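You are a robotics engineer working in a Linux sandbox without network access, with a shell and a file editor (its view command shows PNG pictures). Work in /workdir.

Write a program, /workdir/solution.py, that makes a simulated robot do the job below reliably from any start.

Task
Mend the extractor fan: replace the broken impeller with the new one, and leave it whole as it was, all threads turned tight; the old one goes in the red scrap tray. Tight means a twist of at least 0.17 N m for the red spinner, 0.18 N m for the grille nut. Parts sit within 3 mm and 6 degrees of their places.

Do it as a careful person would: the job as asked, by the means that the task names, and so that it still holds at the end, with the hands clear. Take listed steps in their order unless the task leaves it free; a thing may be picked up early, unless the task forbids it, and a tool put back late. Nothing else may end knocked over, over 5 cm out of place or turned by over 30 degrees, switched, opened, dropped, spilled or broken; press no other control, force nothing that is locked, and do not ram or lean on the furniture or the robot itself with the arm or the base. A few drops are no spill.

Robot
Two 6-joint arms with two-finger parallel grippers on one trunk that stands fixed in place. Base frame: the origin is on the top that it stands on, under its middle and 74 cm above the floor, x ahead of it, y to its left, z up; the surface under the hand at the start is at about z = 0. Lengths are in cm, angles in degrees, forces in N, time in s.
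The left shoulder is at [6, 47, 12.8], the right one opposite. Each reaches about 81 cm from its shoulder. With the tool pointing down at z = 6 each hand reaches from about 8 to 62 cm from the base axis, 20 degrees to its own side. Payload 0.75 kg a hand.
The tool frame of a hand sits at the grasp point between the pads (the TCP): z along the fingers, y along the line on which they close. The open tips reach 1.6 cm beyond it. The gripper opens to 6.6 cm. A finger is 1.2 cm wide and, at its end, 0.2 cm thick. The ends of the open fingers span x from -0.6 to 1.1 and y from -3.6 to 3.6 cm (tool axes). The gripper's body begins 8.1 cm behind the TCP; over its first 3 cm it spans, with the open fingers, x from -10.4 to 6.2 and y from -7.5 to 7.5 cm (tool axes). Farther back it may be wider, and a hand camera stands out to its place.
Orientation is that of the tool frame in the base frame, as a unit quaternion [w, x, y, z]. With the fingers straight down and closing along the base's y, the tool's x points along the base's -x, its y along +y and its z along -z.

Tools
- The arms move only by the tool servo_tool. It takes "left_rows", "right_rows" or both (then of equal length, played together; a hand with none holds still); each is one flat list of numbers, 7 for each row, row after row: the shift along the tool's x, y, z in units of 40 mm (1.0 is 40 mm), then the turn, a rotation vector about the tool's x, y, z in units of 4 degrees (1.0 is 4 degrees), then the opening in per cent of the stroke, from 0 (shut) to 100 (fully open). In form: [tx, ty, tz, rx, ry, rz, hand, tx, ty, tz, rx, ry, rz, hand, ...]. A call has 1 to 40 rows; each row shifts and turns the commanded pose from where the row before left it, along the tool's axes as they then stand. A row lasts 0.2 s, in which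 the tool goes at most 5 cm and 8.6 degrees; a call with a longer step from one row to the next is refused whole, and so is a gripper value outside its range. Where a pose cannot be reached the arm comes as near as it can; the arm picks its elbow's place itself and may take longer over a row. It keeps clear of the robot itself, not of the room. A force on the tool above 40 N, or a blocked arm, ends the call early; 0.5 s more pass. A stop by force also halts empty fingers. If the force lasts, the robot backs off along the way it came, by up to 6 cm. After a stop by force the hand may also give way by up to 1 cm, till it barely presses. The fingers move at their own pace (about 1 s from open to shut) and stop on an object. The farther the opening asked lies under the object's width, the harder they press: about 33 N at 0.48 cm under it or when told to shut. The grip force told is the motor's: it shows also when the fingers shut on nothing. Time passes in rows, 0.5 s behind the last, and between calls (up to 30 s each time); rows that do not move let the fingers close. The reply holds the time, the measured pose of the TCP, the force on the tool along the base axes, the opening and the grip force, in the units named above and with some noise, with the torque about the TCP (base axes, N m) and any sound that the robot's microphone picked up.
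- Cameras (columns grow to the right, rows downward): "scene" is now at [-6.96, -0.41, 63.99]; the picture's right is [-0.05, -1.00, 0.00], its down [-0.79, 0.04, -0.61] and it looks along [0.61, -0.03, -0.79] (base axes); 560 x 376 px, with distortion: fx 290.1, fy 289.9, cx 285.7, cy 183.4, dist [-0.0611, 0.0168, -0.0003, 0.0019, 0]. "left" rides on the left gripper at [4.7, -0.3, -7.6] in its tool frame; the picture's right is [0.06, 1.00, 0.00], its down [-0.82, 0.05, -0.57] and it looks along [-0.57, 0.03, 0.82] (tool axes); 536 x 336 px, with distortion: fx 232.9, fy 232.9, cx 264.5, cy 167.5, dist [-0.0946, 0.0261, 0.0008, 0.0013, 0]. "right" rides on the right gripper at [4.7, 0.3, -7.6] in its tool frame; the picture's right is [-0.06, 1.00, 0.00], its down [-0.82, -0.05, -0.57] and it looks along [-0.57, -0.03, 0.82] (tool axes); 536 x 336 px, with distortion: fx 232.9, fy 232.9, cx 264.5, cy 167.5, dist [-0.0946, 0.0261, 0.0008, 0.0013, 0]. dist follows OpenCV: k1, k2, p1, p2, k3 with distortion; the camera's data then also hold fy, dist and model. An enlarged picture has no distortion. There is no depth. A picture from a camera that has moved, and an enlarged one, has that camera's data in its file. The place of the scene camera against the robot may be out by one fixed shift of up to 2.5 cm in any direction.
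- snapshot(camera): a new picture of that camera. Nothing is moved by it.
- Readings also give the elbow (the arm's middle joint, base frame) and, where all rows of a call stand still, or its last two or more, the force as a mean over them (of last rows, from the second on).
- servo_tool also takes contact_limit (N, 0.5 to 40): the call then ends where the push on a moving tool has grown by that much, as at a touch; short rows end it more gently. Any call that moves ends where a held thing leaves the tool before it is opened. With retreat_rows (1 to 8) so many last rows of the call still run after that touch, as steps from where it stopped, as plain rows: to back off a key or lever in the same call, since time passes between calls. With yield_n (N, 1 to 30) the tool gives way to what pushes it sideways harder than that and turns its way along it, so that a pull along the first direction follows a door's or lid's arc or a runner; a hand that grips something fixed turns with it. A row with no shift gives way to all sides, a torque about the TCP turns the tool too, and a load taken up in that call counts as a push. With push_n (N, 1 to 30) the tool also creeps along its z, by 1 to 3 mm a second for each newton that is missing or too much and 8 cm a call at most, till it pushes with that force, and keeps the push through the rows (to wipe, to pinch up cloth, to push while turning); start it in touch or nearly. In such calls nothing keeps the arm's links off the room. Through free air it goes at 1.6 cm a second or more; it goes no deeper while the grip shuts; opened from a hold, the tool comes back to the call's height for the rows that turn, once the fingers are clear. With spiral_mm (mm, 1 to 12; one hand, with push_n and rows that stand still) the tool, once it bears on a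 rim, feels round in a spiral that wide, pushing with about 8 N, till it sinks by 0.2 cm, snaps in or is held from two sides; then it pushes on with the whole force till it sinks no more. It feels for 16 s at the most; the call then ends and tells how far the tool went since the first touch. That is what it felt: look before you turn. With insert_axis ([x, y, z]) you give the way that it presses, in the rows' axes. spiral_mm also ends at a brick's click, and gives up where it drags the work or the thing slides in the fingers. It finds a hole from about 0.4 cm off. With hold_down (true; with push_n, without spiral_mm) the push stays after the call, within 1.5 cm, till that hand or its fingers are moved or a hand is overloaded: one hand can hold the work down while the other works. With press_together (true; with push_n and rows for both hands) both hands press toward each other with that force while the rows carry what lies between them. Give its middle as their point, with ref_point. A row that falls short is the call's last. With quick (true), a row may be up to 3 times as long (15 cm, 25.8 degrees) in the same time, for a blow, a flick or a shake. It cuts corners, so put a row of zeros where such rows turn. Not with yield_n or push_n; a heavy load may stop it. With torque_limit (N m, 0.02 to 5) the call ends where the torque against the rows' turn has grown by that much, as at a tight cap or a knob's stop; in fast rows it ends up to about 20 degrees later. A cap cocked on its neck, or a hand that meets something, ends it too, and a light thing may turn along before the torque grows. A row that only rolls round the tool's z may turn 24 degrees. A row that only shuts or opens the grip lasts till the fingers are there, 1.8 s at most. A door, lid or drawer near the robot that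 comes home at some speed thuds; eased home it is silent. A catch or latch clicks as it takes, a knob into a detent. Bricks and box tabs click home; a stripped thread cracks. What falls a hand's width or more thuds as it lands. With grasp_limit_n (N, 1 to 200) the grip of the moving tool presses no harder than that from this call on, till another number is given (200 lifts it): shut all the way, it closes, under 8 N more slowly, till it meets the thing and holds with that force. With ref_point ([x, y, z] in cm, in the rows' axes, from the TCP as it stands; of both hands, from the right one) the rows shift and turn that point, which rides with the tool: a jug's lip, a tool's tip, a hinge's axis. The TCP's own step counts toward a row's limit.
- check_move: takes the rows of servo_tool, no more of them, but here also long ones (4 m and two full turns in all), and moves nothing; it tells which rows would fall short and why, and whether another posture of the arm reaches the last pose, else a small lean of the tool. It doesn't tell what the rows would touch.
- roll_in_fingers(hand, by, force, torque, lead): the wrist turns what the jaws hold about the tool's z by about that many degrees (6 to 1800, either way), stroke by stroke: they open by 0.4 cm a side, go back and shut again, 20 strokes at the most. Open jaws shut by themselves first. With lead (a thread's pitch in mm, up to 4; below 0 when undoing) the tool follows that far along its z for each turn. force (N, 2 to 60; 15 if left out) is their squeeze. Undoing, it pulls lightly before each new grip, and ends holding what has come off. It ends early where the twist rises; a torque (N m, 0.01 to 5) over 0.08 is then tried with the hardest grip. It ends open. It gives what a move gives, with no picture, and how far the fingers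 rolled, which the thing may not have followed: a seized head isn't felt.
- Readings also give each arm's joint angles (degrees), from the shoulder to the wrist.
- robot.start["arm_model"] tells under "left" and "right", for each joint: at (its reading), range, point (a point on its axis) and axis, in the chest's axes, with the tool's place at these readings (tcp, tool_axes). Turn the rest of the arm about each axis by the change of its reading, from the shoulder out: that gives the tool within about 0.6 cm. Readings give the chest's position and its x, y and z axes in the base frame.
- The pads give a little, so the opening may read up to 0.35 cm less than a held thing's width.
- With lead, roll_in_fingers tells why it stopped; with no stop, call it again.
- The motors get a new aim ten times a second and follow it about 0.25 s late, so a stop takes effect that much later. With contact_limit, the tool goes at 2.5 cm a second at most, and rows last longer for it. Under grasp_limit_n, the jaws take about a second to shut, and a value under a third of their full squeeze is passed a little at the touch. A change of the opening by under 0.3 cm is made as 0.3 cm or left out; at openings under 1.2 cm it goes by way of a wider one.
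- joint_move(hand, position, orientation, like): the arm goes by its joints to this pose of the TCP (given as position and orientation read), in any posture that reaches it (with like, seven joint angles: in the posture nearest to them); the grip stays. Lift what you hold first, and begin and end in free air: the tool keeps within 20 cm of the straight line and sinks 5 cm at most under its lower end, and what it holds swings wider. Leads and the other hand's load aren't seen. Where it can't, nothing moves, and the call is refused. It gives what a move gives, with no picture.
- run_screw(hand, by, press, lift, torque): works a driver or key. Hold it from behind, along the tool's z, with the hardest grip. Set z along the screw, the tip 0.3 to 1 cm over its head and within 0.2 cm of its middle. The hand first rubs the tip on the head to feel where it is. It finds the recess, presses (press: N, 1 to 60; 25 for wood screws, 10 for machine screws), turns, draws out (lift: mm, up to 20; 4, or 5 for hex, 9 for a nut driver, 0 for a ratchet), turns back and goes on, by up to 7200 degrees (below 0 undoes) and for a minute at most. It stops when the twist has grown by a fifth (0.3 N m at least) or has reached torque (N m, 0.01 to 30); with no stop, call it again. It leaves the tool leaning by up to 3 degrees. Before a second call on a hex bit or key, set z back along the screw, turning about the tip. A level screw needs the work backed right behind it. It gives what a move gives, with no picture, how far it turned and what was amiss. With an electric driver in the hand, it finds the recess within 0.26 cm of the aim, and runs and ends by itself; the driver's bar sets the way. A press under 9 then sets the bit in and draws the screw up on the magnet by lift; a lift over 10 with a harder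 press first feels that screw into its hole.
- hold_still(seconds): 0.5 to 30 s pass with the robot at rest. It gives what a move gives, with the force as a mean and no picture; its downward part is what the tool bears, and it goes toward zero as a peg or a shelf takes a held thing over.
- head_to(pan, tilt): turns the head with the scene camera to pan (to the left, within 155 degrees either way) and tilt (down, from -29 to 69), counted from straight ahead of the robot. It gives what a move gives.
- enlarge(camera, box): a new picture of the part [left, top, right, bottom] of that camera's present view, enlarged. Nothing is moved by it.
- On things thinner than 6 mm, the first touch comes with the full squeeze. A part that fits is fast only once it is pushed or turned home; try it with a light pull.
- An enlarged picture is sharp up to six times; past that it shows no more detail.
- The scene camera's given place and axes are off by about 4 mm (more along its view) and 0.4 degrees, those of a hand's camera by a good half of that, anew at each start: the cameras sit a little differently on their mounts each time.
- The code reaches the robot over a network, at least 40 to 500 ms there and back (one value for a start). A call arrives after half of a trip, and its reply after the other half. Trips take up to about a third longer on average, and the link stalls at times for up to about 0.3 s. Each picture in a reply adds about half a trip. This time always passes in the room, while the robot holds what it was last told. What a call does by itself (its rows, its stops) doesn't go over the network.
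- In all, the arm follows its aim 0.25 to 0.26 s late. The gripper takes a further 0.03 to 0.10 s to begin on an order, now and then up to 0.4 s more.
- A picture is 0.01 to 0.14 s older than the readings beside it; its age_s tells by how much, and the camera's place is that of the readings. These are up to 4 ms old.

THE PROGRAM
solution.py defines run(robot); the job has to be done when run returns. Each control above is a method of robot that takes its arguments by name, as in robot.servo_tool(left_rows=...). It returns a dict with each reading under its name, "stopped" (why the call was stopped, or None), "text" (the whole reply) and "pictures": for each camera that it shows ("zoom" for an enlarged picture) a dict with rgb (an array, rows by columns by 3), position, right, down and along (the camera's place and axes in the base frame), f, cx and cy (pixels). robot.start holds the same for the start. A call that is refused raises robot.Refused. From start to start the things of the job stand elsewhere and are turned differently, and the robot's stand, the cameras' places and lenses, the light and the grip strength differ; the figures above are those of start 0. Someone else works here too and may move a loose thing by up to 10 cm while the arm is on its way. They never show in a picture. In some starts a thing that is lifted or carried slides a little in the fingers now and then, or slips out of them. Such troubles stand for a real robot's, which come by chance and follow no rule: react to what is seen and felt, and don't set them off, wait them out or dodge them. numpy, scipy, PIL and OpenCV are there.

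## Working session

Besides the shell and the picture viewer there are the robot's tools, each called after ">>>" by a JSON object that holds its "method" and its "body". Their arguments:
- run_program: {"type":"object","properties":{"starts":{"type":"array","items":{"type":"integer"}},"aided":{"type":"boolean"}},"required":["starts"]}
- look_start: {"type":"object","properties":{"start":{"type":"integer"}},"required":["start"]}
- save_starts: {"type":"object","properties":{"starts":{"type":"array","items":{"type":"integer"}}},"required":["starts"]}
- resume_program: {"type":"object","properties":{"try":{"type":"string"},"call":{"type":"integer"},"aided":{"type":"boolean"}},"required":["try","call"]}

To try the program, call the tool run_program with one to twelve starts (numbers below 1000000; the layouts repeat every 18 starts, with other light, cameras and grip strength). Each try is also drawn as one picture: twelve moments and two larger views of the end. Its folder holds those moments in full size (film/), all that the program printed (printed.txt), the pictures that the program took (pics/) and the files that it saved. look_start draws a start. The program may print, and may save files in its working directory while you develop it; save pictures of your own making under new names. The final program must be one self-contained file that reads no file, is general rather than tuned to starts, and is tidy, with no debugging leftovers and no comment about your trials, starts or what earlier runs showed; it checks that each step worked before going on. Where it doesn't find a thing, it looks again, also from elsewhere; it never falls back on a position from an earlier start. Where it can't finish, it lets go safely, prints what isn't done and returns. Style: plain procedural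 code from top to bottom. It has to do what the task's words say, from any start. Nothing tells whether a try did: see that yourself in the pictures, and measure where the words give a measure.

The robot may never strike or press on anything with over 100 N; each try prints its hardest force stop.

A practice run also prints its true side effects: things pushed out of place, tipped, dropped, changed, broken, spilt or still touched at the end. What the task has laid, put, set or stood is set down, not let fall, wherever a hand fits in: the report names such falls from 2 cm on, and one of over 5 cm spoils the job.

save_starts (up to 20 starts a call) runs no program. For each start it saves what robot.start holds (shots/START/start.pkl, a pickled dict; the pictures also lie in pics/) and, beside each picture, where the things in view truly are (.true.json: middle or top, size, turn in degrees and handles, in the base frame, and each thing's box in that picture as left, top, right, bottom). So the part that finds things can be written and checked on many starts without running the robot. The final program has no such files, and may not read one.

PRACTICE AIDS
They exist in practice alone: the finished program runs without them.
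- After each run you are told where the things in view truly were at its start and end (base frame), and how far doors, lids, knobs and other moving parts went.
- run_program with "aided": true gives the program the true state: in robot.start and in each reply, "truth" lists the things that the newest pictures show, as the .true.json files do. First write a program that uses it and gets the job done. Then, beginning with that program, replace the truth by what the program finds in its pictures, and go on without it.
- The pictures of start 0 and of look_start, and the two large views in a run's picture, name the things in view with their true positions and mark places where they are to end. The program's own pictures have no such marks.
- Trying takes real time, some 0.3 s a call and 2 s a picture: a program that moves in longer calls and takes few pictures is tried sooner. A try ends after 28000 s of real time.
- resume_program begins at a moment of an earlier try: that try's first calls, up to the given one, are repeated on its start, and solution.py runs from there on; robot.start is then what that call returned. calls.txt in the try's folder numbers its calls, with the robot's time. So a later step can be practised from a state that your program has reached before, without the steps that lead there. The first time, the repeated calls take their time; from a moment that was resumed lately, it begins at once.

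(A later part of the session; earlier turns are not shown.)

```bash
cd /workdir && cat parts/c_vision.py parts/d_models.py
```

```text
# ---------------------------------------------------------------- pictures

def camera_pose(view, x):
    """The true pose of a picture's camera for the calibration x."""
    own = x[SLOT[view.camera]]
    if view.camera == 'scene':
        return frame(own[:3]) @ view.read @ frame(R=rot(own[3:]))
    return forward(view.camera, view.q + own[:6])[0] @ twist(own[6:]) @ S.arm[view.camera].mount


def read_pose(picture):
    axes = np.transpose([picture['right'], picture['down'], picture['along']])
    return frame(picture['position'], Rotation.from_matrix(axes).as_matrix())


def lens(hand):
    """The pose of a hand's camera in its tool frame."""
    return twist(S.x[SLOT[hand]][6:]) @ S.arm[hand].mount


def make_view(camera, picture):
    view = SimpleNamespace(camera=camera, rgb=picture['rgb'], dist=picture.get('dist'), read=read_pose(picture),
                           focal=np.array([picture['f'], picture.get('fy', picture['f'])]),
                           centre=np.array([picture['cx'], picture['cy']]),
                           hidden=np.zeros(picture['rgb'].shape[:2], bool), images={})
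    if camera != 'scene':
        arm = S.arm[camera]
        view.q, view.gap = inverse(camera, view.read @ inv(arm.mount), arm.q), gap(camera)
        if view.q is None:
            view.q = arm.q
        hide(view, inv(lens(camera)), finger_hulls(view.gap))
    view.pose = camera_pose(view, S.x)
    return view


def look(camera):
    return make_view(camera, S.robot.snapshot(camera=camera)['pictures'][camera])


def closer(view, point, radius):
    """An enlarged picture of what lies round a point of this view."""
    rows, columns = view.hidden.shape
    half = radius * view.focal[0] / max(apply(inv(view.pose), point)[2], 3)
    half = np.clip(half, rows / 12, rows / 2 - 1) * np.array([columns / rows, 1])
    middle = np.clip(project(view, point), half, [columns, rows] - half)
    box = [int(v) for v in np.r_[middle - half, middle + half]]
    return make_view(view.camera, S.robot.enlarge(camera=view.camera, box=box)['pictures']['zoom'])


def seen_from(view, T):
    """The same view with all poses told in the frame T."""
    return altered(view, pose=inv(T) @ view.pose)


def pixels(view, points):
    """Camera-frame points to pixels."""
    z = np.maximum(points[..., 2], 0.5)
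    x, y = points[..., 0] / z, points[..., 1] / z
    if view.dist is not None:
        k1, k2, p1, p2, _ = view.dist
        r2 = np.minimum(x * x + y * y, 2.5)
        s = 1 + k1 * r2 + k2 * r2 * r2
        x, y = x * s + 2 * p1 * x * y + p2 * (r2 + 2 * x * x), y * s + p1 * (r2 + 2 * y * y) + 2 * p2 * x * y
    return np.stack([x, y], -1) * view.focal + view.centre


def project(view, points):
    return pixels(view, apply(inv(view.pose), points))


def sample(image, uv, how=cv2.INTER_LINEAR):
    uv = np.asarray(uv, np.float32)
    return cv2.remap(image, uv[..., 0], uv[..., 1], how, borderMode=cv2.BORDER_REPLICATE)


def image_of(view, channel):
    """The picture in colour with its shadows lifted, or one colour's strength as darkness."""
    if channel not in view.images:
        rgb = cv2.GaussianBlur(view.rgb.astype(np.float32), (0, 0), 0.6 if view.dist is not None else 1.0)
        if channel == 'plain':
            image = 255 * ((rgb + 8) / 263) ** 0.7
        else:
            r, g, b = np.moveaxis(rgb / (rgb.sum(2, keepdims=True) + 30), 2, 0)
            strength = {'red': r - np.maximum(g, b), 'blue': b - r, 'tan': np.minimum(r, g + 0.05) - b}[channel]
            image = np.dstack([-300 * strength] * 3)
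        view.images[channel] = np.ascontiguousarray(image, np.float32)
    return view.images[channel]


def finger_hulls(opening):
    """Generous outlines of the two fingers in the tool frame."""
    y = opening / 2
    return [np.array([[-0.35, y - 0.1, 1.7], [0.9, y - 0.1, 1.7], [0.9, y + 0.4, 1.7], [-0.35, y + 0.4, 1.7],
                      [-1.4, y - 0.1, -4], [1.7, y - 0.1, -4], [2.1, y + 3.4, -4], [-1.4, y + 3.4, -4],
                      [0.9, y + 4.5, -3.3], [-1.8, y - 0.1, -7], [-1.8, y + 4.5, -7]]) * [1, side, 1]
            for side in (1, -1)]


def hide(view, M, hulls, margin=2):
    """Marks what these convex bodies cover; M takes them to the camera frame."""
    covered = np.zeros(view.hidden.shape, np.uint8)
    for hull in hulls:
        cv2.fillConvexPoly(covered, cv2.convexHull(np.round(pixels(view, apply(M, hull))).astype(np.int32)), 1)
    view.hidden = view.hidden | (cv2.dilate(covered, np.ones((2 * margin + 1,) * 2, np.uint8)) > 0)


def visible(view, uv):
    rows, columns = view.hidden.shape
    at = np.clip(np.round(uv).astype(int), 0, [columns - 1, rows - 1])
    return np.all((uv > 3) & (uv < [columns - 4, rows - 4]), -1) & ~view.hidden[at[..., 1], at[..., 0]]


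# ---------------------------------------------------------------- fitting edge models
# A model is a function of the eye's place that gives rows of edge samples: the place, the edge's
# direction, and the direction of its darker side, which is zero where either side may be darker.

LOOSELY = (1, 1, 1, 8, 8, 8)            # how little the pose of a leaning thing is trusted


def straight(a, b, dark=(0, 0, 0), step=0.25):
    a, b = np.array(a, float), np.array(b, float)
    count = max(1, int(np.linalg.norm(b - a) / step))
    places = a + np.outer((np.arange(count) + 0.5) / count, b - a)
    return np.hstack([places, np.tile(np.r_[unit(b - a), dark], (count, 1))])


def circle(radius, z, dark=0, count=60, first=0.0, last=360.0):
    """A level circle or arc; dark is -1 if its inside is the darker side."""
    angle = np.radians(first + (last - first) * (np.arange(count) + 0.5) / count)
    out = np.stack([np.cos(angle), np.sin(angle), 0 * angle], 1)
    return np.hstack([out * radius + [0, 0, z], np.cross([0, 0, 1], out), dark * out])


def edge_pixels(view, M, edges):
    uv = pixels(view, apply(M, edges[:, :3]))
    along = pixels(view, apply(M, edges[:, :3] + 0.02 * edges[:, 3:6])) - uv
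    along /= np.linalg.norm(along, axis=1, keepdims=True) + 1e-9
    across = along[:, ::-1] * [-1, 1]
    dark = pixels(view, apply(M, edges[:, :3] + 0.02 * edges[:, 6:9])) - uv
    return uv, along, across * np.where((across * dark).sum(1) < 0, -1, 1)[:, None]


def find_edges(image, uv, along, across, either, span, faint):
    """Offset and strength of the best step near each sample."""
    offset = np.arange(-span - 1, span + 1.01, 0.5)
    track = uv[:, None] + offset[:, None] * across[:, None]
    profile = sum(sample(image, track + k * along[:, None], cv2.INTER_CUBIC) for k in (-1, 0, 1)) / 3
    fall, offset = profile[:, :-2] - profile[:, 2:], offset[1:-1]
    fall = np.where(either[:, None], np.sqrt(np.square(fall).mean(2)), fall.mean(2))
    peak = (fall[:, 1:-1] >= fall[:, :-2]) & (fall[:, 1:-1] >= fall[:, 2:])
    rated = (fall / (np.abs(fall) + max(6, 1.5 * faint)) * np.exp(-0.5 * (offset / span) ** 2))[:, 1:-1]
    i, j = np.arange(len(uv)), np.argmax(np.where(peak, rated, -1e9), 1) + 1
    a, b, c = fall[i, j - 1], fall[i, j], fall[i, j + 1]
    return offset[j] + 0.25 * np.clip((a - c) / np.minimum(a - 2 * b + c, -1e-6), -1, 1), b * peak[i, j - 1]


def refine(view, kind, pose, spread, slack=0.3):
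    """Fits a kind's edges to the picture, from a pose that is trusted to within spread
    (along and about its own axes) and whose edges lie within slack of the true ones."""
    image, prior = image_of(view, kind.channel), np.diag(1 / np.square(spread))
    M = first = inv(view.pose) @ pose
    scale = view.focal[0] / np.linalg.norm(apply(M, [0, 0, kind.height]))
    fine = max(kind.blur, kind.rough * scale)
    for span in np.geomspace(max(4 * fine, slack * scale), 2.5 * fine, 5):
        edges = kind.edges(inv(M)[:3, 3])
        uv, along, across = edge_pixels(view, M, edges)
        seen = visible(view, uv)
        if seen.sum() < max(12, 0.15 * len(seen)):
            return SimpleNamespace(M=first, pose=pose, share=0.0, seen=0.0)
        edges, uv, along, across = edges[seen], uv[seen], along[seen], across[seen]
        offset, strength = find_edges(image, uv, along, across, ~edges[:, 6:].any(1), span, kind.faint)
        found = strength > kind.faint
        J = jacobian(lambda v: (pixels(view, apply(M @ twist(v), edges[:, :3])) * across).sum(1), 6)
        drift, weight = untwist(inv(M) @ first), found / fine ** 2
        for _ in range(5):
            information = J.T @ (J * weight[:, None])
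            step = np.linalg.solve(information + prior, J.T @ (weight * offset) + prior @ drift)
            weight = found / (1 + ((offset - J @ step) / (span / 5)) ** 2) / fine ** 2
        M = M @ twist(step)
    good = found & (np.abs(offset - J @ step) < fine)
    return SimpleNamespace(M=M, pose=view.pose @ M, share=good.mean(), seen=seen.mean(), information=information,
                           uv=uv, good=good)


def match(view, kind, pose, spread, slack):
    """The same from several beginnings: a thing may be turned by a part of its pattern, and a knob's rims lie close together."""
    ray = unit(apply(pose, kind.height * UP) - view.pose[:3, 3])
    along = unit(ray - pose[:3, 2] * (ray @ pose[:3, 2]))
    shifts = [0 * ray] + ([0.3 * ray, -0.3 * ray, 0.25 * along, -0.25 * along] if kind.travel else [])
    fits = [refine(view, kind, frame(shift) @ pose @ level(0, 0, 0, phase), spread, slack)
            for phase in kind.phases for shift in shifts]
    return max(fits, key=lambda fit: fit.share)


def scan(view, kind, middle, reach, yaws=(0,), keep=5):
    """Level poses within reach of middle at which a kind's edges show best, each with its votes."""
    eye, top = view.pose[:3, 3], middle[2] + kind.height
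    pitch = max(kind.grain, 0.7 * np.linalg.norm(eye - [middle[0], middle[1], top]) / view.focal[0])
    inner, border = int(reach / pitch) + 1, int((kind.radius + 0.8 * kind.height) / pitch) + 2
    cells = np.moveaxis(np.mgrid[-inner - border:inner + border + 1, -inner - border:inner + border + 1], 0, -1)
    uv = project(view, np.dstack([middle[:2] + pitch * cells, np.full(cells.shape[:2], top)]))
    density = view.focal[0] * pitch / np.linalg.norm(eye - [middle[0], middle[1], top])
    flat = sample(cv2.GaussianBlur(image_of(view, 'red' if kind.colour == 'red' else 'plain'), (0, 0), max(0.6, 0.8 * density)), uv)
    slope = np.stack([cv2.Sobel(flat, -1, 0, 1), cv2.Sobel(flat, -1, 1, 0)], -1) / 8
    slope *= (visible(view, uv) / (np.sqrt(np.square(slope).sum(3).mean(2)) + kind.faint))[..., None, None]
    gx, gy = slope[..., 0], slope[..., 1]
    fields = [field.mean(2).astype(np.float32) for field in (gx, gy, gx * gx - gy * gy, 2 * gx * gy)]
    guesses = []
    for yaw in yaws:
        T = level(middle[0], middle[1], middle[2], yaw)
        edges = kind.edges(apply(inv(T), eye))
        sight = apply(T, edges[:, :3]) - eye
        at = np.round(((eye + sight * ((top - eye[2]) / sight[:, 2:]))[:, :2] - middle[:2]) / pitch).astype(int)
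        dx, dy = (edges[:, 6:9] @ T[:3, :3].T)[:, :2].T
        tx, ty = (edges[:, 3:6] @ T[:3, :3].T)[:, :2].T * ~edges[:, 6:].any(1)
        votes = 0
        for field, weights in zip(fields, (-dx, -dy, ty * ty - tx * tx, -2 * tx * ty)):
            if weights.any():
                kernel = np.zeros((2 * border + 1,) * 2, np.float32)
                np.add.at(kernel, tuple(np.clip(at + border, 0, 2 * border).T), weights)
                votes = votes + cv2.matchTemplate(field, kernel, cv2.TM_CCORR)
        votes = votes / len(edges)
        votes[np.linalg.norm(cells[border:-border, border:-border], axis=2) > inner] = -1
        peaks = np.argwhere(votes >= cv2.dilate(votes, np.ones((7, 7), np.uint8)))
        for cell in peaks[np.argsort(-votes[tuple(peaks.T)])[:keep]]:
            guesses.append((votes[tuple(cell)], frame(np.r_[pitch * (cell - inner), 0]) @ T))
    return sorted(guesses, key=lambda guess: -guess[0])[:keep]


def coloured(view, kind, pose):
    """Whether the thing's top has its kind's colour."""
    uv = project(view, apply(pose, kind.patch))
    uv = uv[visible(view, uv)]
    if kind.colour is None or len(uv) == 0:
        return kind.colour is None
    strength = {name: -np.median(sample(image_of(view, name)[..., 0], uv[None])) / 300 for name in COLOURS}
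    if kind.colour == 'black':
        return strength['red'] < COLOURS['red'] and strength['blue'] < COLOURS['blue']
    return strength[kind.colour] > COLOURS[kind.colour]


def best_of(view, kind, fits):
    fits = [fit for fit in fits if fit.share > kind.enough and coloured(view, kind, fit.pose)]
    return max(fits, key=lambda fit: fit.share ** 3 * fit.seen, default=None)


def search(view, kind, middle, reach, yaws=(0,), spread=(1, 1, 0.2, 0.5, 0.5, 6), heights=(0,), keep=5):
    """The best fit of a kind that stands within reach of middle, or None."""
    guesses = [T for dz in heights for _, T in scan(view, kind, middle + dz * UP, reach, yaws, keep)]
    return best_of(view, kind, [match(view, kind, T, spread, 3 * kind.grain) for T in guesses])


def hunt(view, kind, middle, reach):
    """The best fit of a kind that lies within reach of middle at any height and leans any way, or None."""
    eye, guesses = view.pose[:3, 3], []
    coarse = altered(kind, grain=max(kind.grain, kind.radius / 18))
    leans = [rot(lean * np.array([np.cos(way), np.sin(way), 0]))
             for lean in (0, 15, 30, 45) for way in np.linspace(0, 2 * np.pi, max(1, lean // 3), endpoint=False)]
    for R in leans:
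        for part_way in np.geomspace(0.55, 1.15, 13):
            F = frame(eye + part_way * (middle - eye), R)
            found = scan(seen_from(view, F), coarse, np.zeros(3), reach, [0] if kind.round else range(0, 90, 10), 2)
            guesses += [(votes, F @ T) for votes, T in found if -1 < (F @ T)[2, 3] < 12]
    blur = coarse.grain * view.focal[0] / np.linalg.norm(middle - eye)
    blurred = altered(view, rgb=cv2.GaussianBlur(view.rgb, (0, 0), 0.8 * blur), images={})
    fits = []
    for _, T in sorted(guesses, key=lambda guess: -guess[0])[:40]:
        T = refine(blurred, altered(kind, rough=coarse.grain / 4), T, LOOSELY, 2.5 * coarse.grain).pose
        fits += [match(view, kind, T @ level(0, 0, 0, turn), LOOSELY, 3 * kind.grain) for turn in (0, 90)]
    return best_of(view, kind, [fit for fit in fits if tilt_of(fit.pose) < 52])


# ---------------------------------------------------------------- what the things look like

COLOURS = {'red': 0.13, 'blue': 0.1, 'tan': 0.08}       # from this strength on a thing has the colour


def box(length, width, x=0.0, y=0.0):
    return np.array([[x + a * length / 2, y + b * width / 2, 0] for a, b in ((1, 1), (-1, 1), (-1, -1), (1, -1))])


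def disc(radius, x=0.0, y=0.0):
    return circle(radius, 0, count=24)[:, :3] + [x, y, 0]


def polygon_edges(corners, z, step):
    return [straight(a + z * UP, b + z * UP, step=step) for a, b in zip(corners, np.roll(corners, 1, 0))]


def square_edges(eye, half, top, bottom, dark, spared=0.0):
    """A square box's outline: its upper edge, or its lower one where the side shows."""
    edges, end = [], half - 0.3
    for side in (1, -1):
        z = top if side * eye[0] < half else bottom
        edges.append(straight([half * side, -end, z], [half * side, end, z], [side * dark, 0, 0]))
        z = top if side * eye[1] < half else bottom
        edges += [straight([a, half * side, z], [b, half * side, z], [0, side * dark, 0])
                  for a, b in ((-end, -spared), (spared, end))]
    return edges


def slot_edges(eye, z):
    edges = []
    for x in 0.9356 * np.arange(-6, 7):
        away = 1 if eye[0] < x else -1
        edges += [straight([x - 0.155 * away, 2 * side, z], [x - 0.155 * away, 5 * side, z], [away, 0, 0], 0.5)
                  for side in (1, -1)]
    return edges


def closed_edges(eye):
    return np.vstack(square_edges(eye, 7.5, 9.6, 6.8, 1, 2.5) + slot_edges(eye, 9.59))


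def flange_edges(eye):
    return np.vstack(square_edges(eye, 7.5, 7.2, 6.8, 1, 1.0))


def open_edges(eye):
    return np.vstack([flange_edges(eye), circle(4.65, 7.2, -1, 140)])


def grille_edges(eye):
    return np.vstack(square_edges(eye, 7.5, 2.4, 0, 1) + slot_edges(eye, 2.39))


def filter_edges(eye):
    ribs = [straight(np.r_[along * 1.8 + aside, 0.5], np.r_[along * 4.6 + aside, 0.5], step=0.3)
            for along in np.array([[1, 0], [-1, 0], [0, 1], [0, -1]]) for aside in np.outer([0.175, -0.175], along[::-1])]
    return np.vstack([circle(5.48, 0.5, count=80), circle(4.8, 0.5)] + ribs + polygon_edges(box(2.6, 1.3), 1.87, 0.1))


def fluted(radius, flutes, z, first, last):
    """An arc of a knob's wavy rim."""
    angle = np.radians(np.arange(first, last, 4.0))
    here, there = [(radius - 0.032 * (1 - np.cos(flutes * a))) * np.array([np.cos(a), np.sin(a), 0 * a])
                   for a in (angle, angle + 1e-3)]
    return np.hstack([here.T + z * UP, ((there - here) / np.linalg.norm(there - here, axis=0)).T, 0 * here.T])


def nut_edges(eye):
    facing = heading(eye)
    return np.vstack([fluted(1.315, 12, 1.34, facing + 80, facing + 280), fluted(1.315, 12, 0.32, facing - 75, facing + 75),
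                      circle(0.3, 1.43, count=12)])


def spinner_edges(eye):
    facing = heading(eye)
    return np.vstack([fluted(1.22, 10, 1.27, facing + 80, facing + 280), fluted(1.22, 10, 0.08, facing - 75, facing + 75),
                      circle(1.035, 1.53, count=24)])


def stud_edges(eye):
    return np.vstack([circle(0.195, 1.2, count=40), circle(0.29, 1.1, count=12, first=heading(eye) + 100, last=heading(eye) + 260)])


def post_edges(eye):
    """The flanks of the fan's two studs."""
    feet = np.array([[0, 6.4, 7.3], [0, -6.4, 7.3]])
    flanks = [foot + side * unit(np.cross(eye - foot, UP)) for foot in feet for side in (0.29, -0.29)]
    return np.vstack([straight(flank, flank + 3.3 * UP, step=0.2) for flank in flanks])


def hub_edges(eye):
    return np.vstack([circle(1.58, 2.6), circle(0.44, 2.6, -1, 30)])


def board_edges(eye):
    return np.vstack(polygon_edges(box(28, 72), 0.75, 0.8))


def tray_edges(eye):
    return np.vstack(square_edges(eye, 6.3, 2.2, 0.6, -1))


def finger_edges(opening):
    edges = []
    for side in (1, -1):
        y = side * opening / 2
        edges += [straight([0, y, TIP], [0.6, y, TIP], [0, side, 0], 0.05),
                  straight([-0.229, y, 1.2], [-0.513, y, -0.5], [1, 0, 0], 0.1),
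                  straight([0.846, y + 0.294 * side, 1.3], [1.108, y + 0.954 * side, -0.1], [-1, 0, 0], 0.1)]
    return np.vstack(edges)


def kind_of(edges, outline, height, **more):
    """A kind of thing, with its origin under its middle.

    To see it: the channel that shows its edges, its colour and where it has it (patch), the grain of a search,
    the turns that look alike (phases), how far its edges may be off (rough in cm, blur in pixels), how faint they may be,
    and the share of them that is enough where it is expected, or sure where it is not.
    To handle it: the TCP's height in a grip, the width that is gripped, whether that may be at any heading (round),
    and how far above its resting place on the fan it meets its stud, shaft or ring (entry).
    To screw it: how far it rises on its thread (travel), the push on it, and the step of its tightening (notch).
    """
    traits = dict(channel='plain', colour=None, patch=np.zeros((1, 3)), grain=0.15, phases=(0,), rough=0.02, blur=0.8,
                  faint=4.0, enough=0.7, sure=0.75, round=False, travel=0.0, radius=np.linalg.norm(outline, axis=1).max())
    return SimpleNamespace(edges=edges, outline=outline, height=height, **{**traits, **more})


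CLOSED_FAN = kind_of(closed_edges, box(15, 15), 9.6)
FILTERED_FAN = kind_of(flange_edges, box(15, 15), 7.2, enough=0.6)
OPEN_FAN = kind_of(open_edges, box(15, 15), 7.2, enough=0.6)
POSTS = kind_of(post_edges, box(1, 14), 9.0, blur=1.2, faint=9.0)
STUD = kind_of(stud_edges, disc(0.3), 1.2, grain=0.02, rough=0.012)
BOARD = kind_of(board_edges, box(28, 72), 0.75, grain=0.35, rough=0.3, enough=0.5)
TRAY = kind_of(tray_edges, box(13, 13), 2.2, channel='red', colour='red', patch=disc(5), grain=0.25, rough=0.25,
               enough=0.6, sure=0.6, grip=2.2)
GRILLE = kind_of(grille_edges, box(15, 15), 2.4, enough=0.6, sure=0.87, grip=4.2, width=1.72, entry=1.6)
FILTER = kind_of(filter_edges, disc(5.5), 0.5, colour='black', patch=disc(3), phases=(0, 90), rough=0.06, blur=1.2,
                 faint=2.0, enough=0.55, sure=0.68, grip=2.3, width=1.29, entry=0.5)
NUT = kind_of(nut_edges, disc(1.3), 1.4, colour='black', patch=disc(0.7) + 1.4 * UP, grain=0.1, phases=(0, 7.5, 15, 22.5),
              rough=0.03, faint=2.0, enough=0.62, sure=0.78, round=True, grip=1.8, width=2.4, entry=0.6,
              travel=0.6, push=0.0, notch=6.0)
SPINNER = kind_of(spinner_edges, disc(1.2), 1.5, colour='red', patch=disc(0.6) + 1.5 * UP, grain=0.1, phases=(0, 9, 18, 27),
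                  rough=0.03, enough=0.62, sure=0.68, round=True, grip=1.9, width=2.2, entry=0.85,
                  travel=0.3, push=12.0, notch=3.0)
OLD_IMPELLER, NEW_IMPELLER = [kind_of(hub_edges, disc(4.4), 2.6, colour=colour, patch=disc(1) + 2.6 * UP, grain=0.1,
                                      rough=0.04, blur=1.2, enough=0.65, sure=0.68, round=True, grip=3.1, width=3.08, entry=3.75)
                              for colour in ('tan', 'blue')]
```

```bash
cd /workdir && cat parts/e_calib.py parts/f_map.py
```

```text
# ---------------------------------------------------------------- the fan as the reference for arms and cameras

def fan(x=None):
    """The fan's pose: its origin lies on the table under its middle, its studs along y."""
    px, py, yaw = (S.x if x is None else x)[SLOT['fan']]
    return level(px, py, 0, yaw)


def setup_calibration():
    """Joint offsets and camera mount of each arm, the scene camera's shift and turn, the fan's place."""
    arm = [2.0, 1.0, 1.0, 3.0, 3.0, 3.0, 0.3, 0.3, 0.4, 0.25, 0.25, 0.25]
    S.x = np.zeros(33)
    S.P = np.diag(np.square(arm + arm + [1.3, 1.3, 1.3, 0.4, 0.4, 0.4] + [50, 50, 90]))


def absorb(residual, noise):
    """Iterated Kalman update; residual(x) is zero for a calibration that explains a measurement.
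    False if the measurement disagrees with what is known."""
    x = S.x
    for _ in range(3):
        H = jacobian(lambda v: residual(x + v), len(x))
        weight, surprise = np.linalg.inv(H @ S.P @ H.T + noise), residual(x) + H @ (S.x - x)
        x = S.x - S.P @ H.T @ weight @ surprise
    if surprise @ weight @ surprise > 7 ** 2:
        return False
    P = S.P - S.P @ H.T @ weight @ H @ S.P
    S.x, S.P = x, (P + P.T) / 2
    return True


def absorb_fan(view, fit):
    noise = np.linalg.inv(fit.information * 2 + 1e-3 * np.eye(6))
    lever = jacobian(lambda v: untwist(inv(fit.M) @ twist(v) @ fit.M), 6)
    noise += lever @ np.diag(np.square([0.04] * 3 + [0.08] * 3)) @ lever.T
    return absorb(lambda x: untwist(inv(fit.M) @ inv(camera_pose(view, x)) @ fan(x)), noise)


def absorb_fingers(hand, views):
    """The open fingers, seen against changing backgrounds, tell how the camera sits on the hand."""
    view = altered(views[-1], pose=lens(hand), rgb=np.percentile([v.rgb for v in views], 75, axis=0), images={},
                   hidden=np.zeros_like(views[-1].hidden))
    fingers = kind_of(lambda eye: finger_edges(view.gap), box(1, 1), TIP, faint=12.0)
    fit = refine(view, fingers, np.eye(4), [1, 1, 1, 0.01, 0.01, 0.01], 0.6)
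    fit = refine(view, fingers, fit.pose, [1, 1, 1, 0.01, 0.01, 0.01], 0.2)
    tips, mount = [0.3, 0, TIP], S.arm[hand].mount
    return fit.share > 0.6 and absorb(
        lambda x: apply(inv(twist(x[SLOT[hand]][6:]) @ mount), tips) - apply(fit.M, tips), 0.03 ** 2 * np.eye(3))


def fan_kind():
    return CLOSED_FAN if S.grille.seated else FILTERED_FAN if S.filter.seated else OPEN_FAN


def note_fan(fit):
    S.x[SLOT['fan']] = *apply(fit.pose, fan_kind().height * UP)[:2], yaw_of(fit.pose)


def fit_fan(view, reach, turn, spread=(1, 1, 0.3, 0.6, 0.6, 6), heights=(0,)):
    return search(view, fan_kind(), fan()[:3, 3], reach, yaw_of(fan()) + np.arange(-turn, turn + 1, 3), spread, heights)


def seek_fan(view):
    """Looks for the fan in a picture that shows all of it: where it was, or else round about."""
    near = fit_fan(view, 2, 12)
    if near and near.share > 0.87:
        return near
    fits = [fit for fit in (near, fit_fan(view, 12, 87 if S.grille.seated else 42)) if fit]
    return max(fits, key=lambda fit: fit.share, default=None)


def by_studs(view, fit):
    """The open fan is square; only its studs tell which way round it stands."""
    turned = fit.pose @ level(0, 0, 0, 90)
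    shares = [refine(view, POSTS, pose, (0.15, 0.15, 0.05, 0.1, 0.1, 1), 0.25).share for pose in (fit.pose, turned)]
    return altered(fit, pose=turned) if shares[1] > shares[0] + 0.15 else fit


def track_fan(view, pivot):
    """Follows the fan in a close picture, where one slot looks like the next: it may only have turned about pivot."""
    kind, best, rating = fan_kind(), None, 0
    for turn in range(-10, 11, 2):
        fit = refine(view, kind, level(*pivot, turn) @ frame(-pivot) @ fan(), (1, 1, 0.3, 0.6, 0.6, 6))
        if fit.share > kind.enough and fit.share - abs(turn) / 400 > rating:
            best, rating = fit, fit.share - abs(turn) / 400
    if best:
        note_fan(best)
    return best


def outward(hand, point):
    """The level direction from the shoulder to a point."""
    return unit((point - S.arm[hand].points[1]) * [1, 1, 0])


def viewpoint(hand, target, turn, distance, lean=0.0):
    """A tool pose from which the hand's camera sees target beyond the finger tips; None if out of reach."""
    away = outward(hand, target)
    for more in sorted(range(45, -25, -3), key=abs):
        R = rot((lean + more) * np.cross(away, UP)) @ down(target, heading(away) + turn * SIDE[hand])[:3, :3]
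        T = frame(target - R @ (lens(hand)[:3, 3] + distance * np.array([-0.31, 0, 0.95])), R)
        from_base = np.linalg.norm((apply(T, np.vstack(BODY)) - S.arm[hand].points[1])[:, :2], axis=1).min()
        if from_base > 11 and posture(hand, T) is not None:
            return T
    return None


def absorb_views(views):
    """The clearest pictures are taken in first, and guide the fits in the others.  Gives how many agree."""
    def fitted(view, reach):
        view.pose = camera_pose(view, S.x)
        return fit_fan(view, reach, 9, (3, 3, 3, 6, 6, 6), (0, -1.5, 1.5))

    def share(fit):
        return fit.share if fit else 0

    agreeing = 0
    for view, first in sorted([(view, fitted(view, 7)) for view in views], key=lambda pair: -share(pair[1])):
        fit = max(first, fitted(view, 3), key=share)
        agreeing += share(fit) > 0.8 and absorb_fan(view, fit)
    return agreeing


def calibrate(hand):
    """Looks at the closed fan from several sides."""
    views = []
    for turn, distance, lean in ((0, 23, 0), (50, 21, 12), (110, 20, -5), (60, 19, -8), (-10, 19, 14), (-60, 21, 0),
                                 (20, 24, 20), (-30, 22, -5), (80, 22, 5)):
        T = viewpoint(hand, apply(fan(), [0, 0, 9.6]), turn, distance, lean)
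        if T is not None and len(views) < 6:
            move(hand, T, opening=STROKE)
            views.append(look(hand))
    if absorb_views(views) < 4 or not absorb_fingers(hand, views):
        raise Trouble('the %s camera could not be calibrated on the fan' % hand)


def survey(kind, z, yaws, spread=(1, 1, 0.3, 0.5, 0.5, 6), near=None):
    """Looks for a kind of thing near a point or else all over the table, turning the head if need be."""
    for pan, tilt in ((None, None), (0, 58), (30, 55), (-30, 55), (0, 45), (0, 69)):
        if pan is not None:
            note(S.robot.head_to(pan=pan, tilt=tilt))
        view = look('scene')
        eye, sight = view.pose[:3, 3], view.pose[:3, 2]
        middle, reach = (eye + sight * (z - eye[2]) / sight[2], 42) if near is None else (np.r_[near[:2], z], 20)
        fit = search(view, kind, middle, reach, yaws, spread, keep=8)
        if fit:
            return view, fit
    raise Trouble('the head camera does not find one of the things')


def surveyed(kind, z, yaws, near=None):
    pose = survey(kind, z, yaws, (1, 1, 0.1, 0.3, 0.3, 6), near)[1].pose
    return level(*pose[:2, 3], z, yaw_of(pose))


# ---------------------------------------------------------------- where there is room

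CELL, CORNER = 0.25, np.array([-20.0, -60.0])           # the height map's grid
BOARD_TOP, TRAY_FLOOR = 0.7, 1.1
RAILS = box(9, 6.5, -6.2, 15.2)                         # where two rails lie on the board
CLEAR = 13.5                                            # what travels stays above this height
BODY = [np.mgrid[x0:x1:9j, -y:y:11j, z:z:1j].reshape(3, -1).T           # a hand's rail, motor and camera
        for x0, x1, y, z in ((-3, 3, 7.5, -8), (-10.4, -3, 2.3, -8), (3, 6.2, 2.3, -6.8))]


def place(thing):
    return raised(fan() @ thing.seat, thing.rise) if thing.seated else thing.pose


def cells(points):
    return np.clip(np.round((points[..., :2] - CORNER) / CELL).astype(np.int32), 0, [359, 479])


def besides(thing):
    return [other for other in S.parts + [S.tray] if other is not thing]


def height_map(things, reserved=False):
    """How high the furniture, the fan and these things stand; with reserved, also where they are to be put."""
    here, housing = np.eye(4), fan()
    blocks = [(S.board, BOARD.outline, BOARD_TOP), (S.board, RAILS, 1.5),
              (S.board, box(60, 30, 14, 52), 9), (S.board, box(60, 30, 14, -52), 9),                # beyond its ends
              (here, box(12, 120, -15), 1), (here, disc(5.2), 3), (here, disc(3), 70),              # table's edge, the pole
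              (housing, box(15, 15), 9.6 if S.grille.seated else 7.7)]
    blocks += [(S.board, box(20, 72, 25 + behind), 3 + 2 * behind) for behind in range(13)]         # the leaning leaflet
    blocks += [(here, disc(10.5, *S.arm[hand].points[1][:2]), 25) for hand in HANDS]
    blocks += [(housing, disc(1.3 if S.grille.seated else 0.4, 0, y), 11) for y in (6.4, -6.4)]
    for thing in things:
        pose = thing.spot if reserved and thing.seated else None if thing.seated or thing.held else thing.pose
        blocks += [] if pose is None else [(pose, thing.kind.outline, pose[2, 3] + thing.kind.grip)]
    heights = np.zeros((360, 480), np.float32)
    for T, outline, height in sorted(blocks, key=lambda block: block[2]):
        cv2.fillConvexPoly(heights, cells(apply(T, outline))[:, ::-1].copy(), float(height))
    if not S.filter.seated:
        cv2.fillConvexPoly(heights, cells(apply(fan(), disc(4.65)))[:, ::-1].copy(), 3.0)
    return heights


def ground(thing, point):
    """The height at which a thing would rest at this point."""
    in_tray = thing is not S.tray and np.abs(apply(inv(S.tray.pose), point)[:2]).max() < 6
    return TRAY_FLOOR if in_tray else height_map([])[tuple(cells(point))]


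def grounded(thing, pose):
    """Whether a thing lies flat on what is under it.  A knob's tilt hardly shows, and hardly matters."""
    return tilt_of(pose) < (30 if thing.kind.travel else 7) and abs(pose[2, 3] - ground(thing, pose[:3, 3])) < 2


def aligned(thing, pose, like):
    """A round thing's pose may be taken at any heading: that of like."""
    return pose @ level(0, 0, 0, yaw_of(inv(pose) @ like) if thing.kind.round else 0)


def body_points(opening):
    """The underside of a hand, in its tool frame."""
    fingers = [[x, side * (opening / 2 + 0.2 + 0.47 * up), TIP - up]
               for side in (1, -1) for up in np.arange(0.5, 8, 0.7) for x in (-0.2 - 0.18 * up, 0.7 + 0.18 * up)]
    return np.vstack([fingers] + BODY)


def opening_for(thing):
    return thing.kind.width + 1.4


def easy_yaw(hand, pose):
    return heading(outward(hand, pose[:3, 3])) + 30 * SIDE[hand]


def grasp_of(thing, lean=0):
    """The thing's pose in the tool frame; the tool may lean about the line on which the finger tips close."""
    pivot = np.array([PAD, 0, TIP - 0.3])
    return inv(down(thing.kind.grip * UP, 0) @ frame(pivot, rot([0, lean, 0])) @ frame(-pivot))


def tool_for(hand, thing, pose, grasp=None, least=-0.3):
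    """The tool's pose for the thing at pose, turned so that the hand has the most room; None if there is none."""
    heights = cv2.dilate(height_map(besides(thing)), np.ones((5, 5), np.uint8))
    body = body_points(opening_for(thing))
    easy = easy_yaw(hand, pose)
    best, rating = None, -np.inf
    for turn in range(-165, 166, 15) if thing.kind.round else [0]:
        T = aligned(thing, pose, level(0, 0, 0, easy + turn)) @ inv(grasp_of(thing) if grasp is None else grasp)
        points = apply(T, body)
        room = (points[:, 2] - heights[tuple(cells(points).T)]).min()
        value = min(room, 1.0) - abs(wrap(yaw_of(T) - easy)) / 400
        if room > least and value > rating and all(posture(hand, raised(T, dz)) is not None for dz in (-1, 3.5)):
            best, rating = T, value
    return best


def spots(thing, hands, margin, reserved=True):
    """Level places, clear of all else, where these hands can set the thing down and take it up again; the best first."""
    heights = height_map(besides(thing), reserved)
    whole, core = [cv2.fillConvexPoly(np.zeros((81, 81), np.uint8), np.int32(outline[:, :2] / CELL + 40.5), 1)
                   for outline in (thing.kind.outline, thing.kind.outline * min(1, 0.3 + 1.5 / thing.kind.radius))]
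    top = cv2.dilate(heights, whole)
    even = np.uint8((top == cv2.erode(heights, core)) & (top < BOARD_TOP + 0.1))
    room = CELL * cv2.distanceTransform(even, cv2.DIST_L2, 5)
    xy = CORNER + CELL * np.moveaxis(np.indices(heights.shape), 0, -1)
    from_fan = np.linalg.norm(xy - fan()[:2, 3], axis=2)
    cost = from_fan + 6 * np.maximum(0, 17 - from_fan) - 6 * np.minimum(room, 3)
    cost += 25 * (heights > 0) * (thing.kind.colour == 'black')             # black hardly shows on the board
    for hand in hands:
        distance = np.linalg.norm(xy - S.arm[hand].points[1][:2], axis=2)
        cost[(distance < 17) | (distance > 56.5) | ((xy[..., 0] < 13) & (xy[..., 1] * SIDE[hand] < 0))] = np.inf
    cost[(room < margin) | (np.linalg.norm(xy, axis=2) < 15)] = np.inf
    for _ in range(60):
        cell = np.unravel_index(np.argmin(cost), cost.shape)
        if np.isinf(cost[cell]):
            break
        poses = [level(*xy[cell], heights[cell], yaw) for yaw in (0, -90 * SIDE[S.main])]
        yield from [pose for pose in poses if all(tool_for(hand, thing, pose, least=0) is not None for hand in hands)][:1]
        cost[np.linalg.norm(xy - xy[cell], axis=2) < 1.5] = np.inf


def free_spots(thing, hands):
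    for margin, reserved in ((0.9, True), (0.9, False), (0.4, False)):
        yield from spots(thing, hands, margin, reserved)
    raise Trouble('there is no room for the %s' % thing.name)


def free_spot(thing, hands):
    return next(free_spots(thing, hands))


def within_reach(hand, T):
    """T, leaned about the TCP as far as the arm needs it."""
    axis = np.cross(outward(hand, T[:3, 3]), UP)
    leaned = (frame(T[:3, 3], rot(lean * axis) @ T[:3, :3]) for lean in range(0, 60, 2))
    return next((L for L in leaned if stretch(hand, L) < REACH - 0.3), T)


def aloft(hand, T):
    """T at the height at which the hand, and what it holds, clears all things."""
    held = S.arm[hand].held
    return within_reach(hand, raised(T, max(0, CLEAR + (held.kind.grip if held else TIP) - T[2, 3])))


def travel(hand, goal, opening=None):
    move(hand, aloft(hand, tool(hand)), aloft(hand, goal), within_reach(hand, goal), opening=opening)


def rest(hand):
    goal = down((22, 32 * SIDE[hand], 22), 0)
    if np.abs(miss(goal, tool(hand))).max() > 3:
        travel(hand, goal)
```

```bash
cd /workdir && cat parts/g_handle.py
```

```text
# ---------------------------------------------------------------- finding things

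def solid(thing):
    return np.vstack([thing.kind.outline, thing.kind.outline + thing.kind.height * UP])


def view_past(camera):
    """A picture in which the other hand, and what the hands hold, are marked as hidden."""
    view = look(camera)
    for hand in HANDS:
        M, held = inv(view.pose) @ tool(hand), S.arm[hand].held
        hulls = [] if hand == camera else finger_hulls(gap(hand)) + [np.vstack(BODY)]
        hulls += [apply(held.grasp, solid(held))] if held else []
        hide(view, M, [hull for hull in hulls if apply(M, hull)[:, 2].min() > 2])
    return view


def overlook(hand, target, distance):
    """Pictures of a place from one side after another."""
    for turn, more in ((30, 0), (110, 3), (-50, 3), (30, 10)):
        T = viewpoint(hand, target, turn, distance + more)
        if T is not None:
            travel(hand, T, None if S.arm[hand].held else STROKE)
            yield view_past(hand)


def find_fan(hand):
    """Measures the fan from above, and gives that picture.  If it is gone, the head looks for it."""
    for _ in range(2):
        for view in overlook(hand, apply(fan(), [0, 0, 9]), 21):
            fit = seek_fan(view)
            if fit:
                note_fan(fit if S.grille.seated else by_studs(view, fit))
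                return view
        clear_view()
        half = 87 if S.grille.seated else 42
        note_fan(survey(fan_kind(), 0, yaw_of(fan()) + np.arange(-half, half + 1, 3))[1])
    raise Trouble('the fan is not to be found')


def see_fan(hand):
    """Measures the fan from where the hand is.  None if it is not where it was."""
    return track_fan(view_past(hand), tool(hand)[:3, 3])


def fan_from_head():
    """Where the head sees the fan, which it can do while a wide thing blocks the hand's view."""
    fit = seek_fan(closer(look('scene'), apply(fan(), [0, 0, 7]), 19))
    return fit and fit.pose


def clear_view():
    for hand in HANDS:
        travel(hand, down((24, 46 * SIDE[hand], 30), 0))


def note_place(view, thing, pose, close=False):
    """A thing that lies on the ground is taken as level.  Only a close picture tells its height."""
    if grounded(thing, pose):
        found, ray = pose[:3, 3], apply(pose, thing.kind.height * UP) - view.pose[:3, 3]
        z = found[2] if close else ground(thing, found)
        pose = level(*(found + ray * (z - found[2]) / ray[2]), yaw_of(pose))
    thing.pose = pose


def spy(view, thing, reach, middle=None, close=False):
    """Looks in a picture for a loose thing that lies as flat or as leaning as before, and notes its place."""
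    kind = thing.kind
    for other in S.parts:
        if other is not thing and other.kind is kind:
            hide(view, inv(view.pose) @ place(other), [solid(other)])
    base = thing.pose if middle is None else level(*middle, yaw_of(thing.pose))
    flat = middle is not None or grounded(thing, base)
    yaws = [0] if kind.round else range(-9, 10, 3) if reach < 3 else range(-90, 90, 3)
    fit = search(seen_from(view, base), kind, np.zeros(3), reach, yaws, (1, 1, 0.2, 1, 1, 6) if flat else LOOSELY)
    if fit is None or fit.share < (kind.enough if close else kind.sure):
        return False
    pose = base @ (unturned(fit.pose) if close else fit.pose)
    if flat and not grounded(thing, pose):
        return False
    note_place(view, thing, pose, close)
    return True


def spy_fallen(view, thing):
    """Looks in a picture for a thing that may have fallen onto the fan or against it."""
    fit = hunt(view, thing.kind, thing.pose[:3, 3] * [1, 1, 0], 12)
    if fit is None or fit.share < thing.kind.sure:
        return False
    turned = abs(yaw_of(inv(thing.pose) @ fit.pose)) > 90
    note_place(view, thing, fit.pose @ level(0, 0, 0, 180 * turned))
    return True


def find(hand, thing):
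    """Looks for a loose thing where it was, then round about, then all over the table.  False if it has moved."""
    for view in overlook(hand, apply(thing.pose, thing.kind.height * UP), 29 if thing.fallen else 23):
        if spy(view, thing, 2.5):
            return True
        if spy(view, thing, 14) or thing.fallen and spy_fallen(view, thing):
            return False
    clear_view()
    before, tiles = thing.pose[:3, 3], [np.array([x, y, 0.3]) for x in (2, 20, 38) for y in (-28, 0, 28)]
    for middle in sorted(tiles, key=lambda tile: np.linalg.norm(tile - before)):
        note(S.robot.head_to(pan=float(heading(middle + [30, 0, 0])), tilt=66))
        if spy(closer(look('scene'), middle, 14), thing, 17, middle):
            return np.linalg.norm(thing.pose[:3, 3] - before) < 1
    thing.fallen = thing is not S.tray
    raise Trouble('the %s is not to be found' % thing.name)


def see_filter(hand):
    """The filter's pose in the fan's frame; None if it is not in the fan."""
    view = find_fan(hand)
    fit = search(view, FILTER, place(S.filter)[:3, 3], 1.0, yaw_of(place(S.filter)) + np.arange(-90, 90, 3))
    return fit and inv(fan()) @ fit.pose


def locate(hand, thing):
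    """Measures a thing from above.  False if it is not where it was."""
    if not thing.seated:
        return find(hand, thing)
    if thing is S.filter:
        pose = see_filter(hand)
        if pose is not None and abs(wrap(yaw_of(pose) - yaw_of(thing.seat), 180)) > 10:
            thing.seat = level(*thing.seat[:3, 3], yaw_of(pose))
        return pose is not None
    find_fan(hand)
    return True


def sight(hand, thing):
    """Measures a thing from close by, before it is gripped."""
    if thing.seated:
        return see_fan(hand) is not None
    view = look(hand)
    if thing.kind.round:
        view = closer(view, apply(thing.pose, thing.kind.height * UP), 3)
    return spy(view, thing, 1.5, close=True)


def check_hold(hand):
    """Measures how the held thing sits in the fingers.  False if it has slid out of sight or far askew."""
    thing = S.arm[hand].held
    kind = thing.kind
    view = look(hand)
    if kind.round:
        view = closer(view, apply(tool(hand) @ thing.grasp, kind.height * UP * 0.7), 0.9 * kind.width)
    view.pose = inv(thing.grasp) @ lens(hand)
    tilt = 0.5 if kind.round else 3.0
    spread = (0.5, 0.5, 0.15, tilt, tilt, 4)
    fits = [match(view, kind, np.eye(4), spread, slack) for slack in (0.15, 0.4)]
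    fit = best_of(view, kind, fits) or search(view, kind, np.zeros(3), 1.2, spread=spread)
    if fit:
        thing.grasp = thing.grasp @ unturned(fit.pose)
    return fit is not None and tilt_of(thing.grasp) < 8


def see_stud(hand, thing):
    """The pose of a knob's seat, measured past the held knob; None if the fan is not where it was.
    The grille has play on its studs, so a nut's stud is measured by itself."""
    view = view_past(hand)
    housing = track_fan(view, apply(fan(), thing.seat[:3, 3]))
    if housing is None:
        return None
    seat = fan() @ thing.seat
    if thing.kind is NUT:
        at = apply(housing.pose, thing.seat[:3, 3])
        stud = search(closer(view, at + 1.2 * UP, 1.5), STUD, at, 0.35, spread=(1, 1, 0.02, 0.05, 0.05, 1), keep=3)
        seat[:2, 3] = stud.pose[:2, 3] if stud else at[:2]
    return seat


# ---------------------------------------------------------------- taking and putting

def shut(hand, thing):
    stay(hand, 0, 5)
    return abs(gap(hand) - thing.kind.width) < 0.4


def mislay(thing, pose):
    thing.held, thing.seated, thing.fallen, thing.pose = False, False, True, pose


def lose(hand):
    """Notes that the held thing has fallen."""
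    thing, S.arm[hand].held = S.arm[hand].held, None
    T = tool(hand) @ thing.grasp
    mislay(thing, level(*T[:2, 3], min(BOARD_TOP, ground(thing, T[:3, 3])), yaw_of(T)))
    raise Dropped('the %s has slipped out of the fingers' % thing.name)


def release(hand, thing):
    """Takes the load off, opens, and rises clear of the thing."""
    arm = S.arm[hand]
    arm.aim, arm.held, thing.held = arm.q.copy(), None, False
    stay(hand)
    stay(hand, max(arm.opening, opening_for(thing)), 4)
    move(hand, within_reach(hand, raised(tool(hand), 3.0)), step=0.6)


def seat_for(hand, thing):
    """A thing's place in the fan.  All parts look the same after a half turn; the hand gets the easier one."""
    if abs(wrap(yaw_of(fan() @ thing.seat) - easy_yaw(hand, fan()))) > 90:
        thing.seat = thing.seat @ level(0, 0, 0, 180)
    return fan() @ thing.seat


def choose_grip(hand, thing):
    """The tool's pose for gripping a thing, or None.  A loose one that lies awkwardly is taken with the hand leaning."""
    if thing.seated:
        return tool_for(hand, thing, raised(seat_for(hand, thing), thing.rise))
    for lean in (0, 15, -15, 30, -30, 45, -45):
        for pose in (thing.pose, thing.pose @ level(0, 0, 0, 180)):
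            goal = tool_for(hand, thing, pose, grasp_of(thing, lean))
            if goal is not None:
                thing.pose = pose
                return goal
    return None


def reach_round(hand, thing):
    """Brings the open fingers round a thing.  False if it was not where it had been seen."""
    goal = choose_grip(hand, thing) if locate(hand, thing) else None
    if goal is None:
        return False
    before = place(thing)
    travel(hand, backed(goal, 3.0), opening_for(thing))
    thing.unseen = not sight(hand, thing) and not thing.unseen  # a second look from above is trusted alone
    if thing.unseen:
        return False
    goal = aligned(thing, place(thing), before) @ inv(before) @ goal
    settle(hand, backed(goal, 2.2), 0.12, 0.3, 4)
    if tilt_of(goal) > 3:
        move(hand, goal, step=0.3)
        left = 0.0
    else:
        left = max(0.0, sink(hand, goal))
    if left > 0.45:
        move(hand, raised(goal, 3.0), step=0.6)
        return False
    settle(hand, raised(goal, left), 0.08, 0.15, 4)
    return True


def take(hand, thing):
    """Grips a thing and draws it straight up, off whatever it sits on."""
    if not reach_round(hand, thing):
        return False
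    if not (unscrew(hand, thing) if thing.seated and thing.kind.travel else shut(hand, thing)):
        release(hand, thing)
        return False
    T, pose = tool(hand), place(thing)
    thing.grasp = inv(T) @ aligned(thing, pose, T)
    thing.grasp[1, 3] = 0
    height = 1.5 + (thing.seated or thing.fallen) * (3.5 if thing is S.grille else thing.kind.entry)
    S.arm[hand].held, thing.held, thing.seated, thing.pose = thing, True, False, pose
    move(hand, within_reach(hand, raised(T, height)), step=0.35)
    if tilt_of(pose) > 5:
        upright = raised(aloft(hand, level(*pose[:3, 3], yaw_of(T)) @ inv(thing.grasp)), 0.5 * thing.kind.radius)
        move(hand, within_reach(hand, frame(upright[:3, 3], T[:3, :3])), within_reach(hand, upright), step=1.0)
    return True


def set_down(hand, thing, pose):
    """Sets the held thing down on a level place.  False if something was in the way."""
    goal = tool_for(hand, thing, pose, thing.grasp)
    if goal is None:
        return False
    travel(hand, raised(goal, 2.5))
    check_hold(hand)
    goal = level(*pose[:3, 3], yaw_of(goal @ thing.grasp)) @ inv(thing.grasp)
    move(hand, within_reach(hand, raised(goal, 2.1)), step=0.6)
    if sink(hand, raised(goal, -1.4)) > 2.6:
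        return False
    T = tool(hand) @ thing.grasp
    thing.pose, thing.fallen = level(*T[:3, 3], yaw_of(T)), False
    release(hand, thing)
    return True


def park(hand, thing, hands=None):
    """Sets the held thing down on the first free place that takes it."""
    return any(set_down(hand, thing, pose) for pose in free_spots(thing, hands or [hand]))


def over_seat(hand, thing):
    """Takes the held thing to above its seat, and gives that seat's pose; None if it cannot be trusted."""
    wide = thing.kind.radius > 2
    if np.linalg.norm((tool(hand) - fan() @ thing.seat)[:2, 3]) > 3:
        move(hand, aloft(hand, tool(hand)))
        seen = fan_from_head() if wide else None
        if seen is not None and np.abs(miss(seen, fan()) / [1.5, 1.5, 9, 9, 9, 8]).max() > 1:
            return None
    goal = tool_for(hand, thing, raised(seat_for(hand, thing), thing.kind.travel), thing.grasp)
    if goal is None:
        return None
    goal = raised(goal, 11.6 - thing.seat[2, 3]) if wide else raised(goal, 3) @ frame((-1.3, 0, 0))
    if np.linalg.norm((tool(hand) - goal)[:2, 3]) > 3:
        travel(hand, goal)
    elif not wide:
        move(hand, within_reach(hand, goal))
    return fan() @ thing.seat if wide else see_stud(hand, thing)


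def mount(hand, thing):
    """Lowers the held thing onto its stud, shaft or ring.  False if it would not go on."""
    kind = thing.kind
    for shift in ((0, 0), (0, 0), (0.14, 0), (-0.14, 0), (0, 0.14), (0, -0.14)):
        seat = over_seat(hand, thing)
        if seat is None or not check_hold(hand):
            return False
        goal = frame(shift + (kind.travel,)) @ aligned(thing, seat, tool(hand) @ thing.grasp) @ inv(thing.grasp)
        move(hand, within_reach(hand, raised(goal, kind.entry + 1.6)), step=0.8)
        hover(hand, raised(goal, kind.entry + 0.25))
        left = sink(hand, raised(goal, -0.2))
        if thing is S.filter:
            wiggle(hand, raised(goal, -0.2))
        if left < 0.48 or thing is S.filter:
            thing.seated, thing.tight, thing.rise = True, False, kind.travel
            release(hand, thing)
            return True
        move(hand, within_reach(hand, raised(goal, kind.entry + 1.5)), step=0.4)
    return False


def sits_well(hand, thing):
    """The filter's ring is so low that only a picture tells whether the filter lies inside it."""
    if thing is not S.filter:
        return True
    pose = see_filter(hand)
    if pose is not None:
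        error = untwist(unturned(inv(thing.seat) @ pose))
        if np.linalg.norm(error[:2]) < 0.27 and abs(error[5]) < 4.5:
            return True
    mislay(thing, place(thing))
    return False


def carry(thing, target, put):
    """Takes a thing and has put(hand, thing) leave it at the pose that target() gives.  Where no hand can do
    that alone, the thing goes by way of a place between the arms; a fallen thing is first laid flat."""
    for _ in range(12):
        takers, putters = [[hand for hand in (S.main, S.helper) if tool_for(hand, thing, pose) is not None] or [S.main]
                           for pose in (place(thing), target())]
        hand = next((hand for hand in takers if hand in putters), takers[0])
        direct = hand in putters and not (thing.fallen and put is mount)
        rest(OTHER[hand])
        if direct and put is mount and thing.kind.radius > 2:
            find_fan(hand)
        try:
            if not take(hand, thing):
                continue
            if direct and put(hand, thing):
                return hand
            park(hand, thing, [hand] if hand in putters else HANDS)
        except Dropped:
            continue
    raise Trouble('the %s could not be brought to its place' % thing.name)
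```

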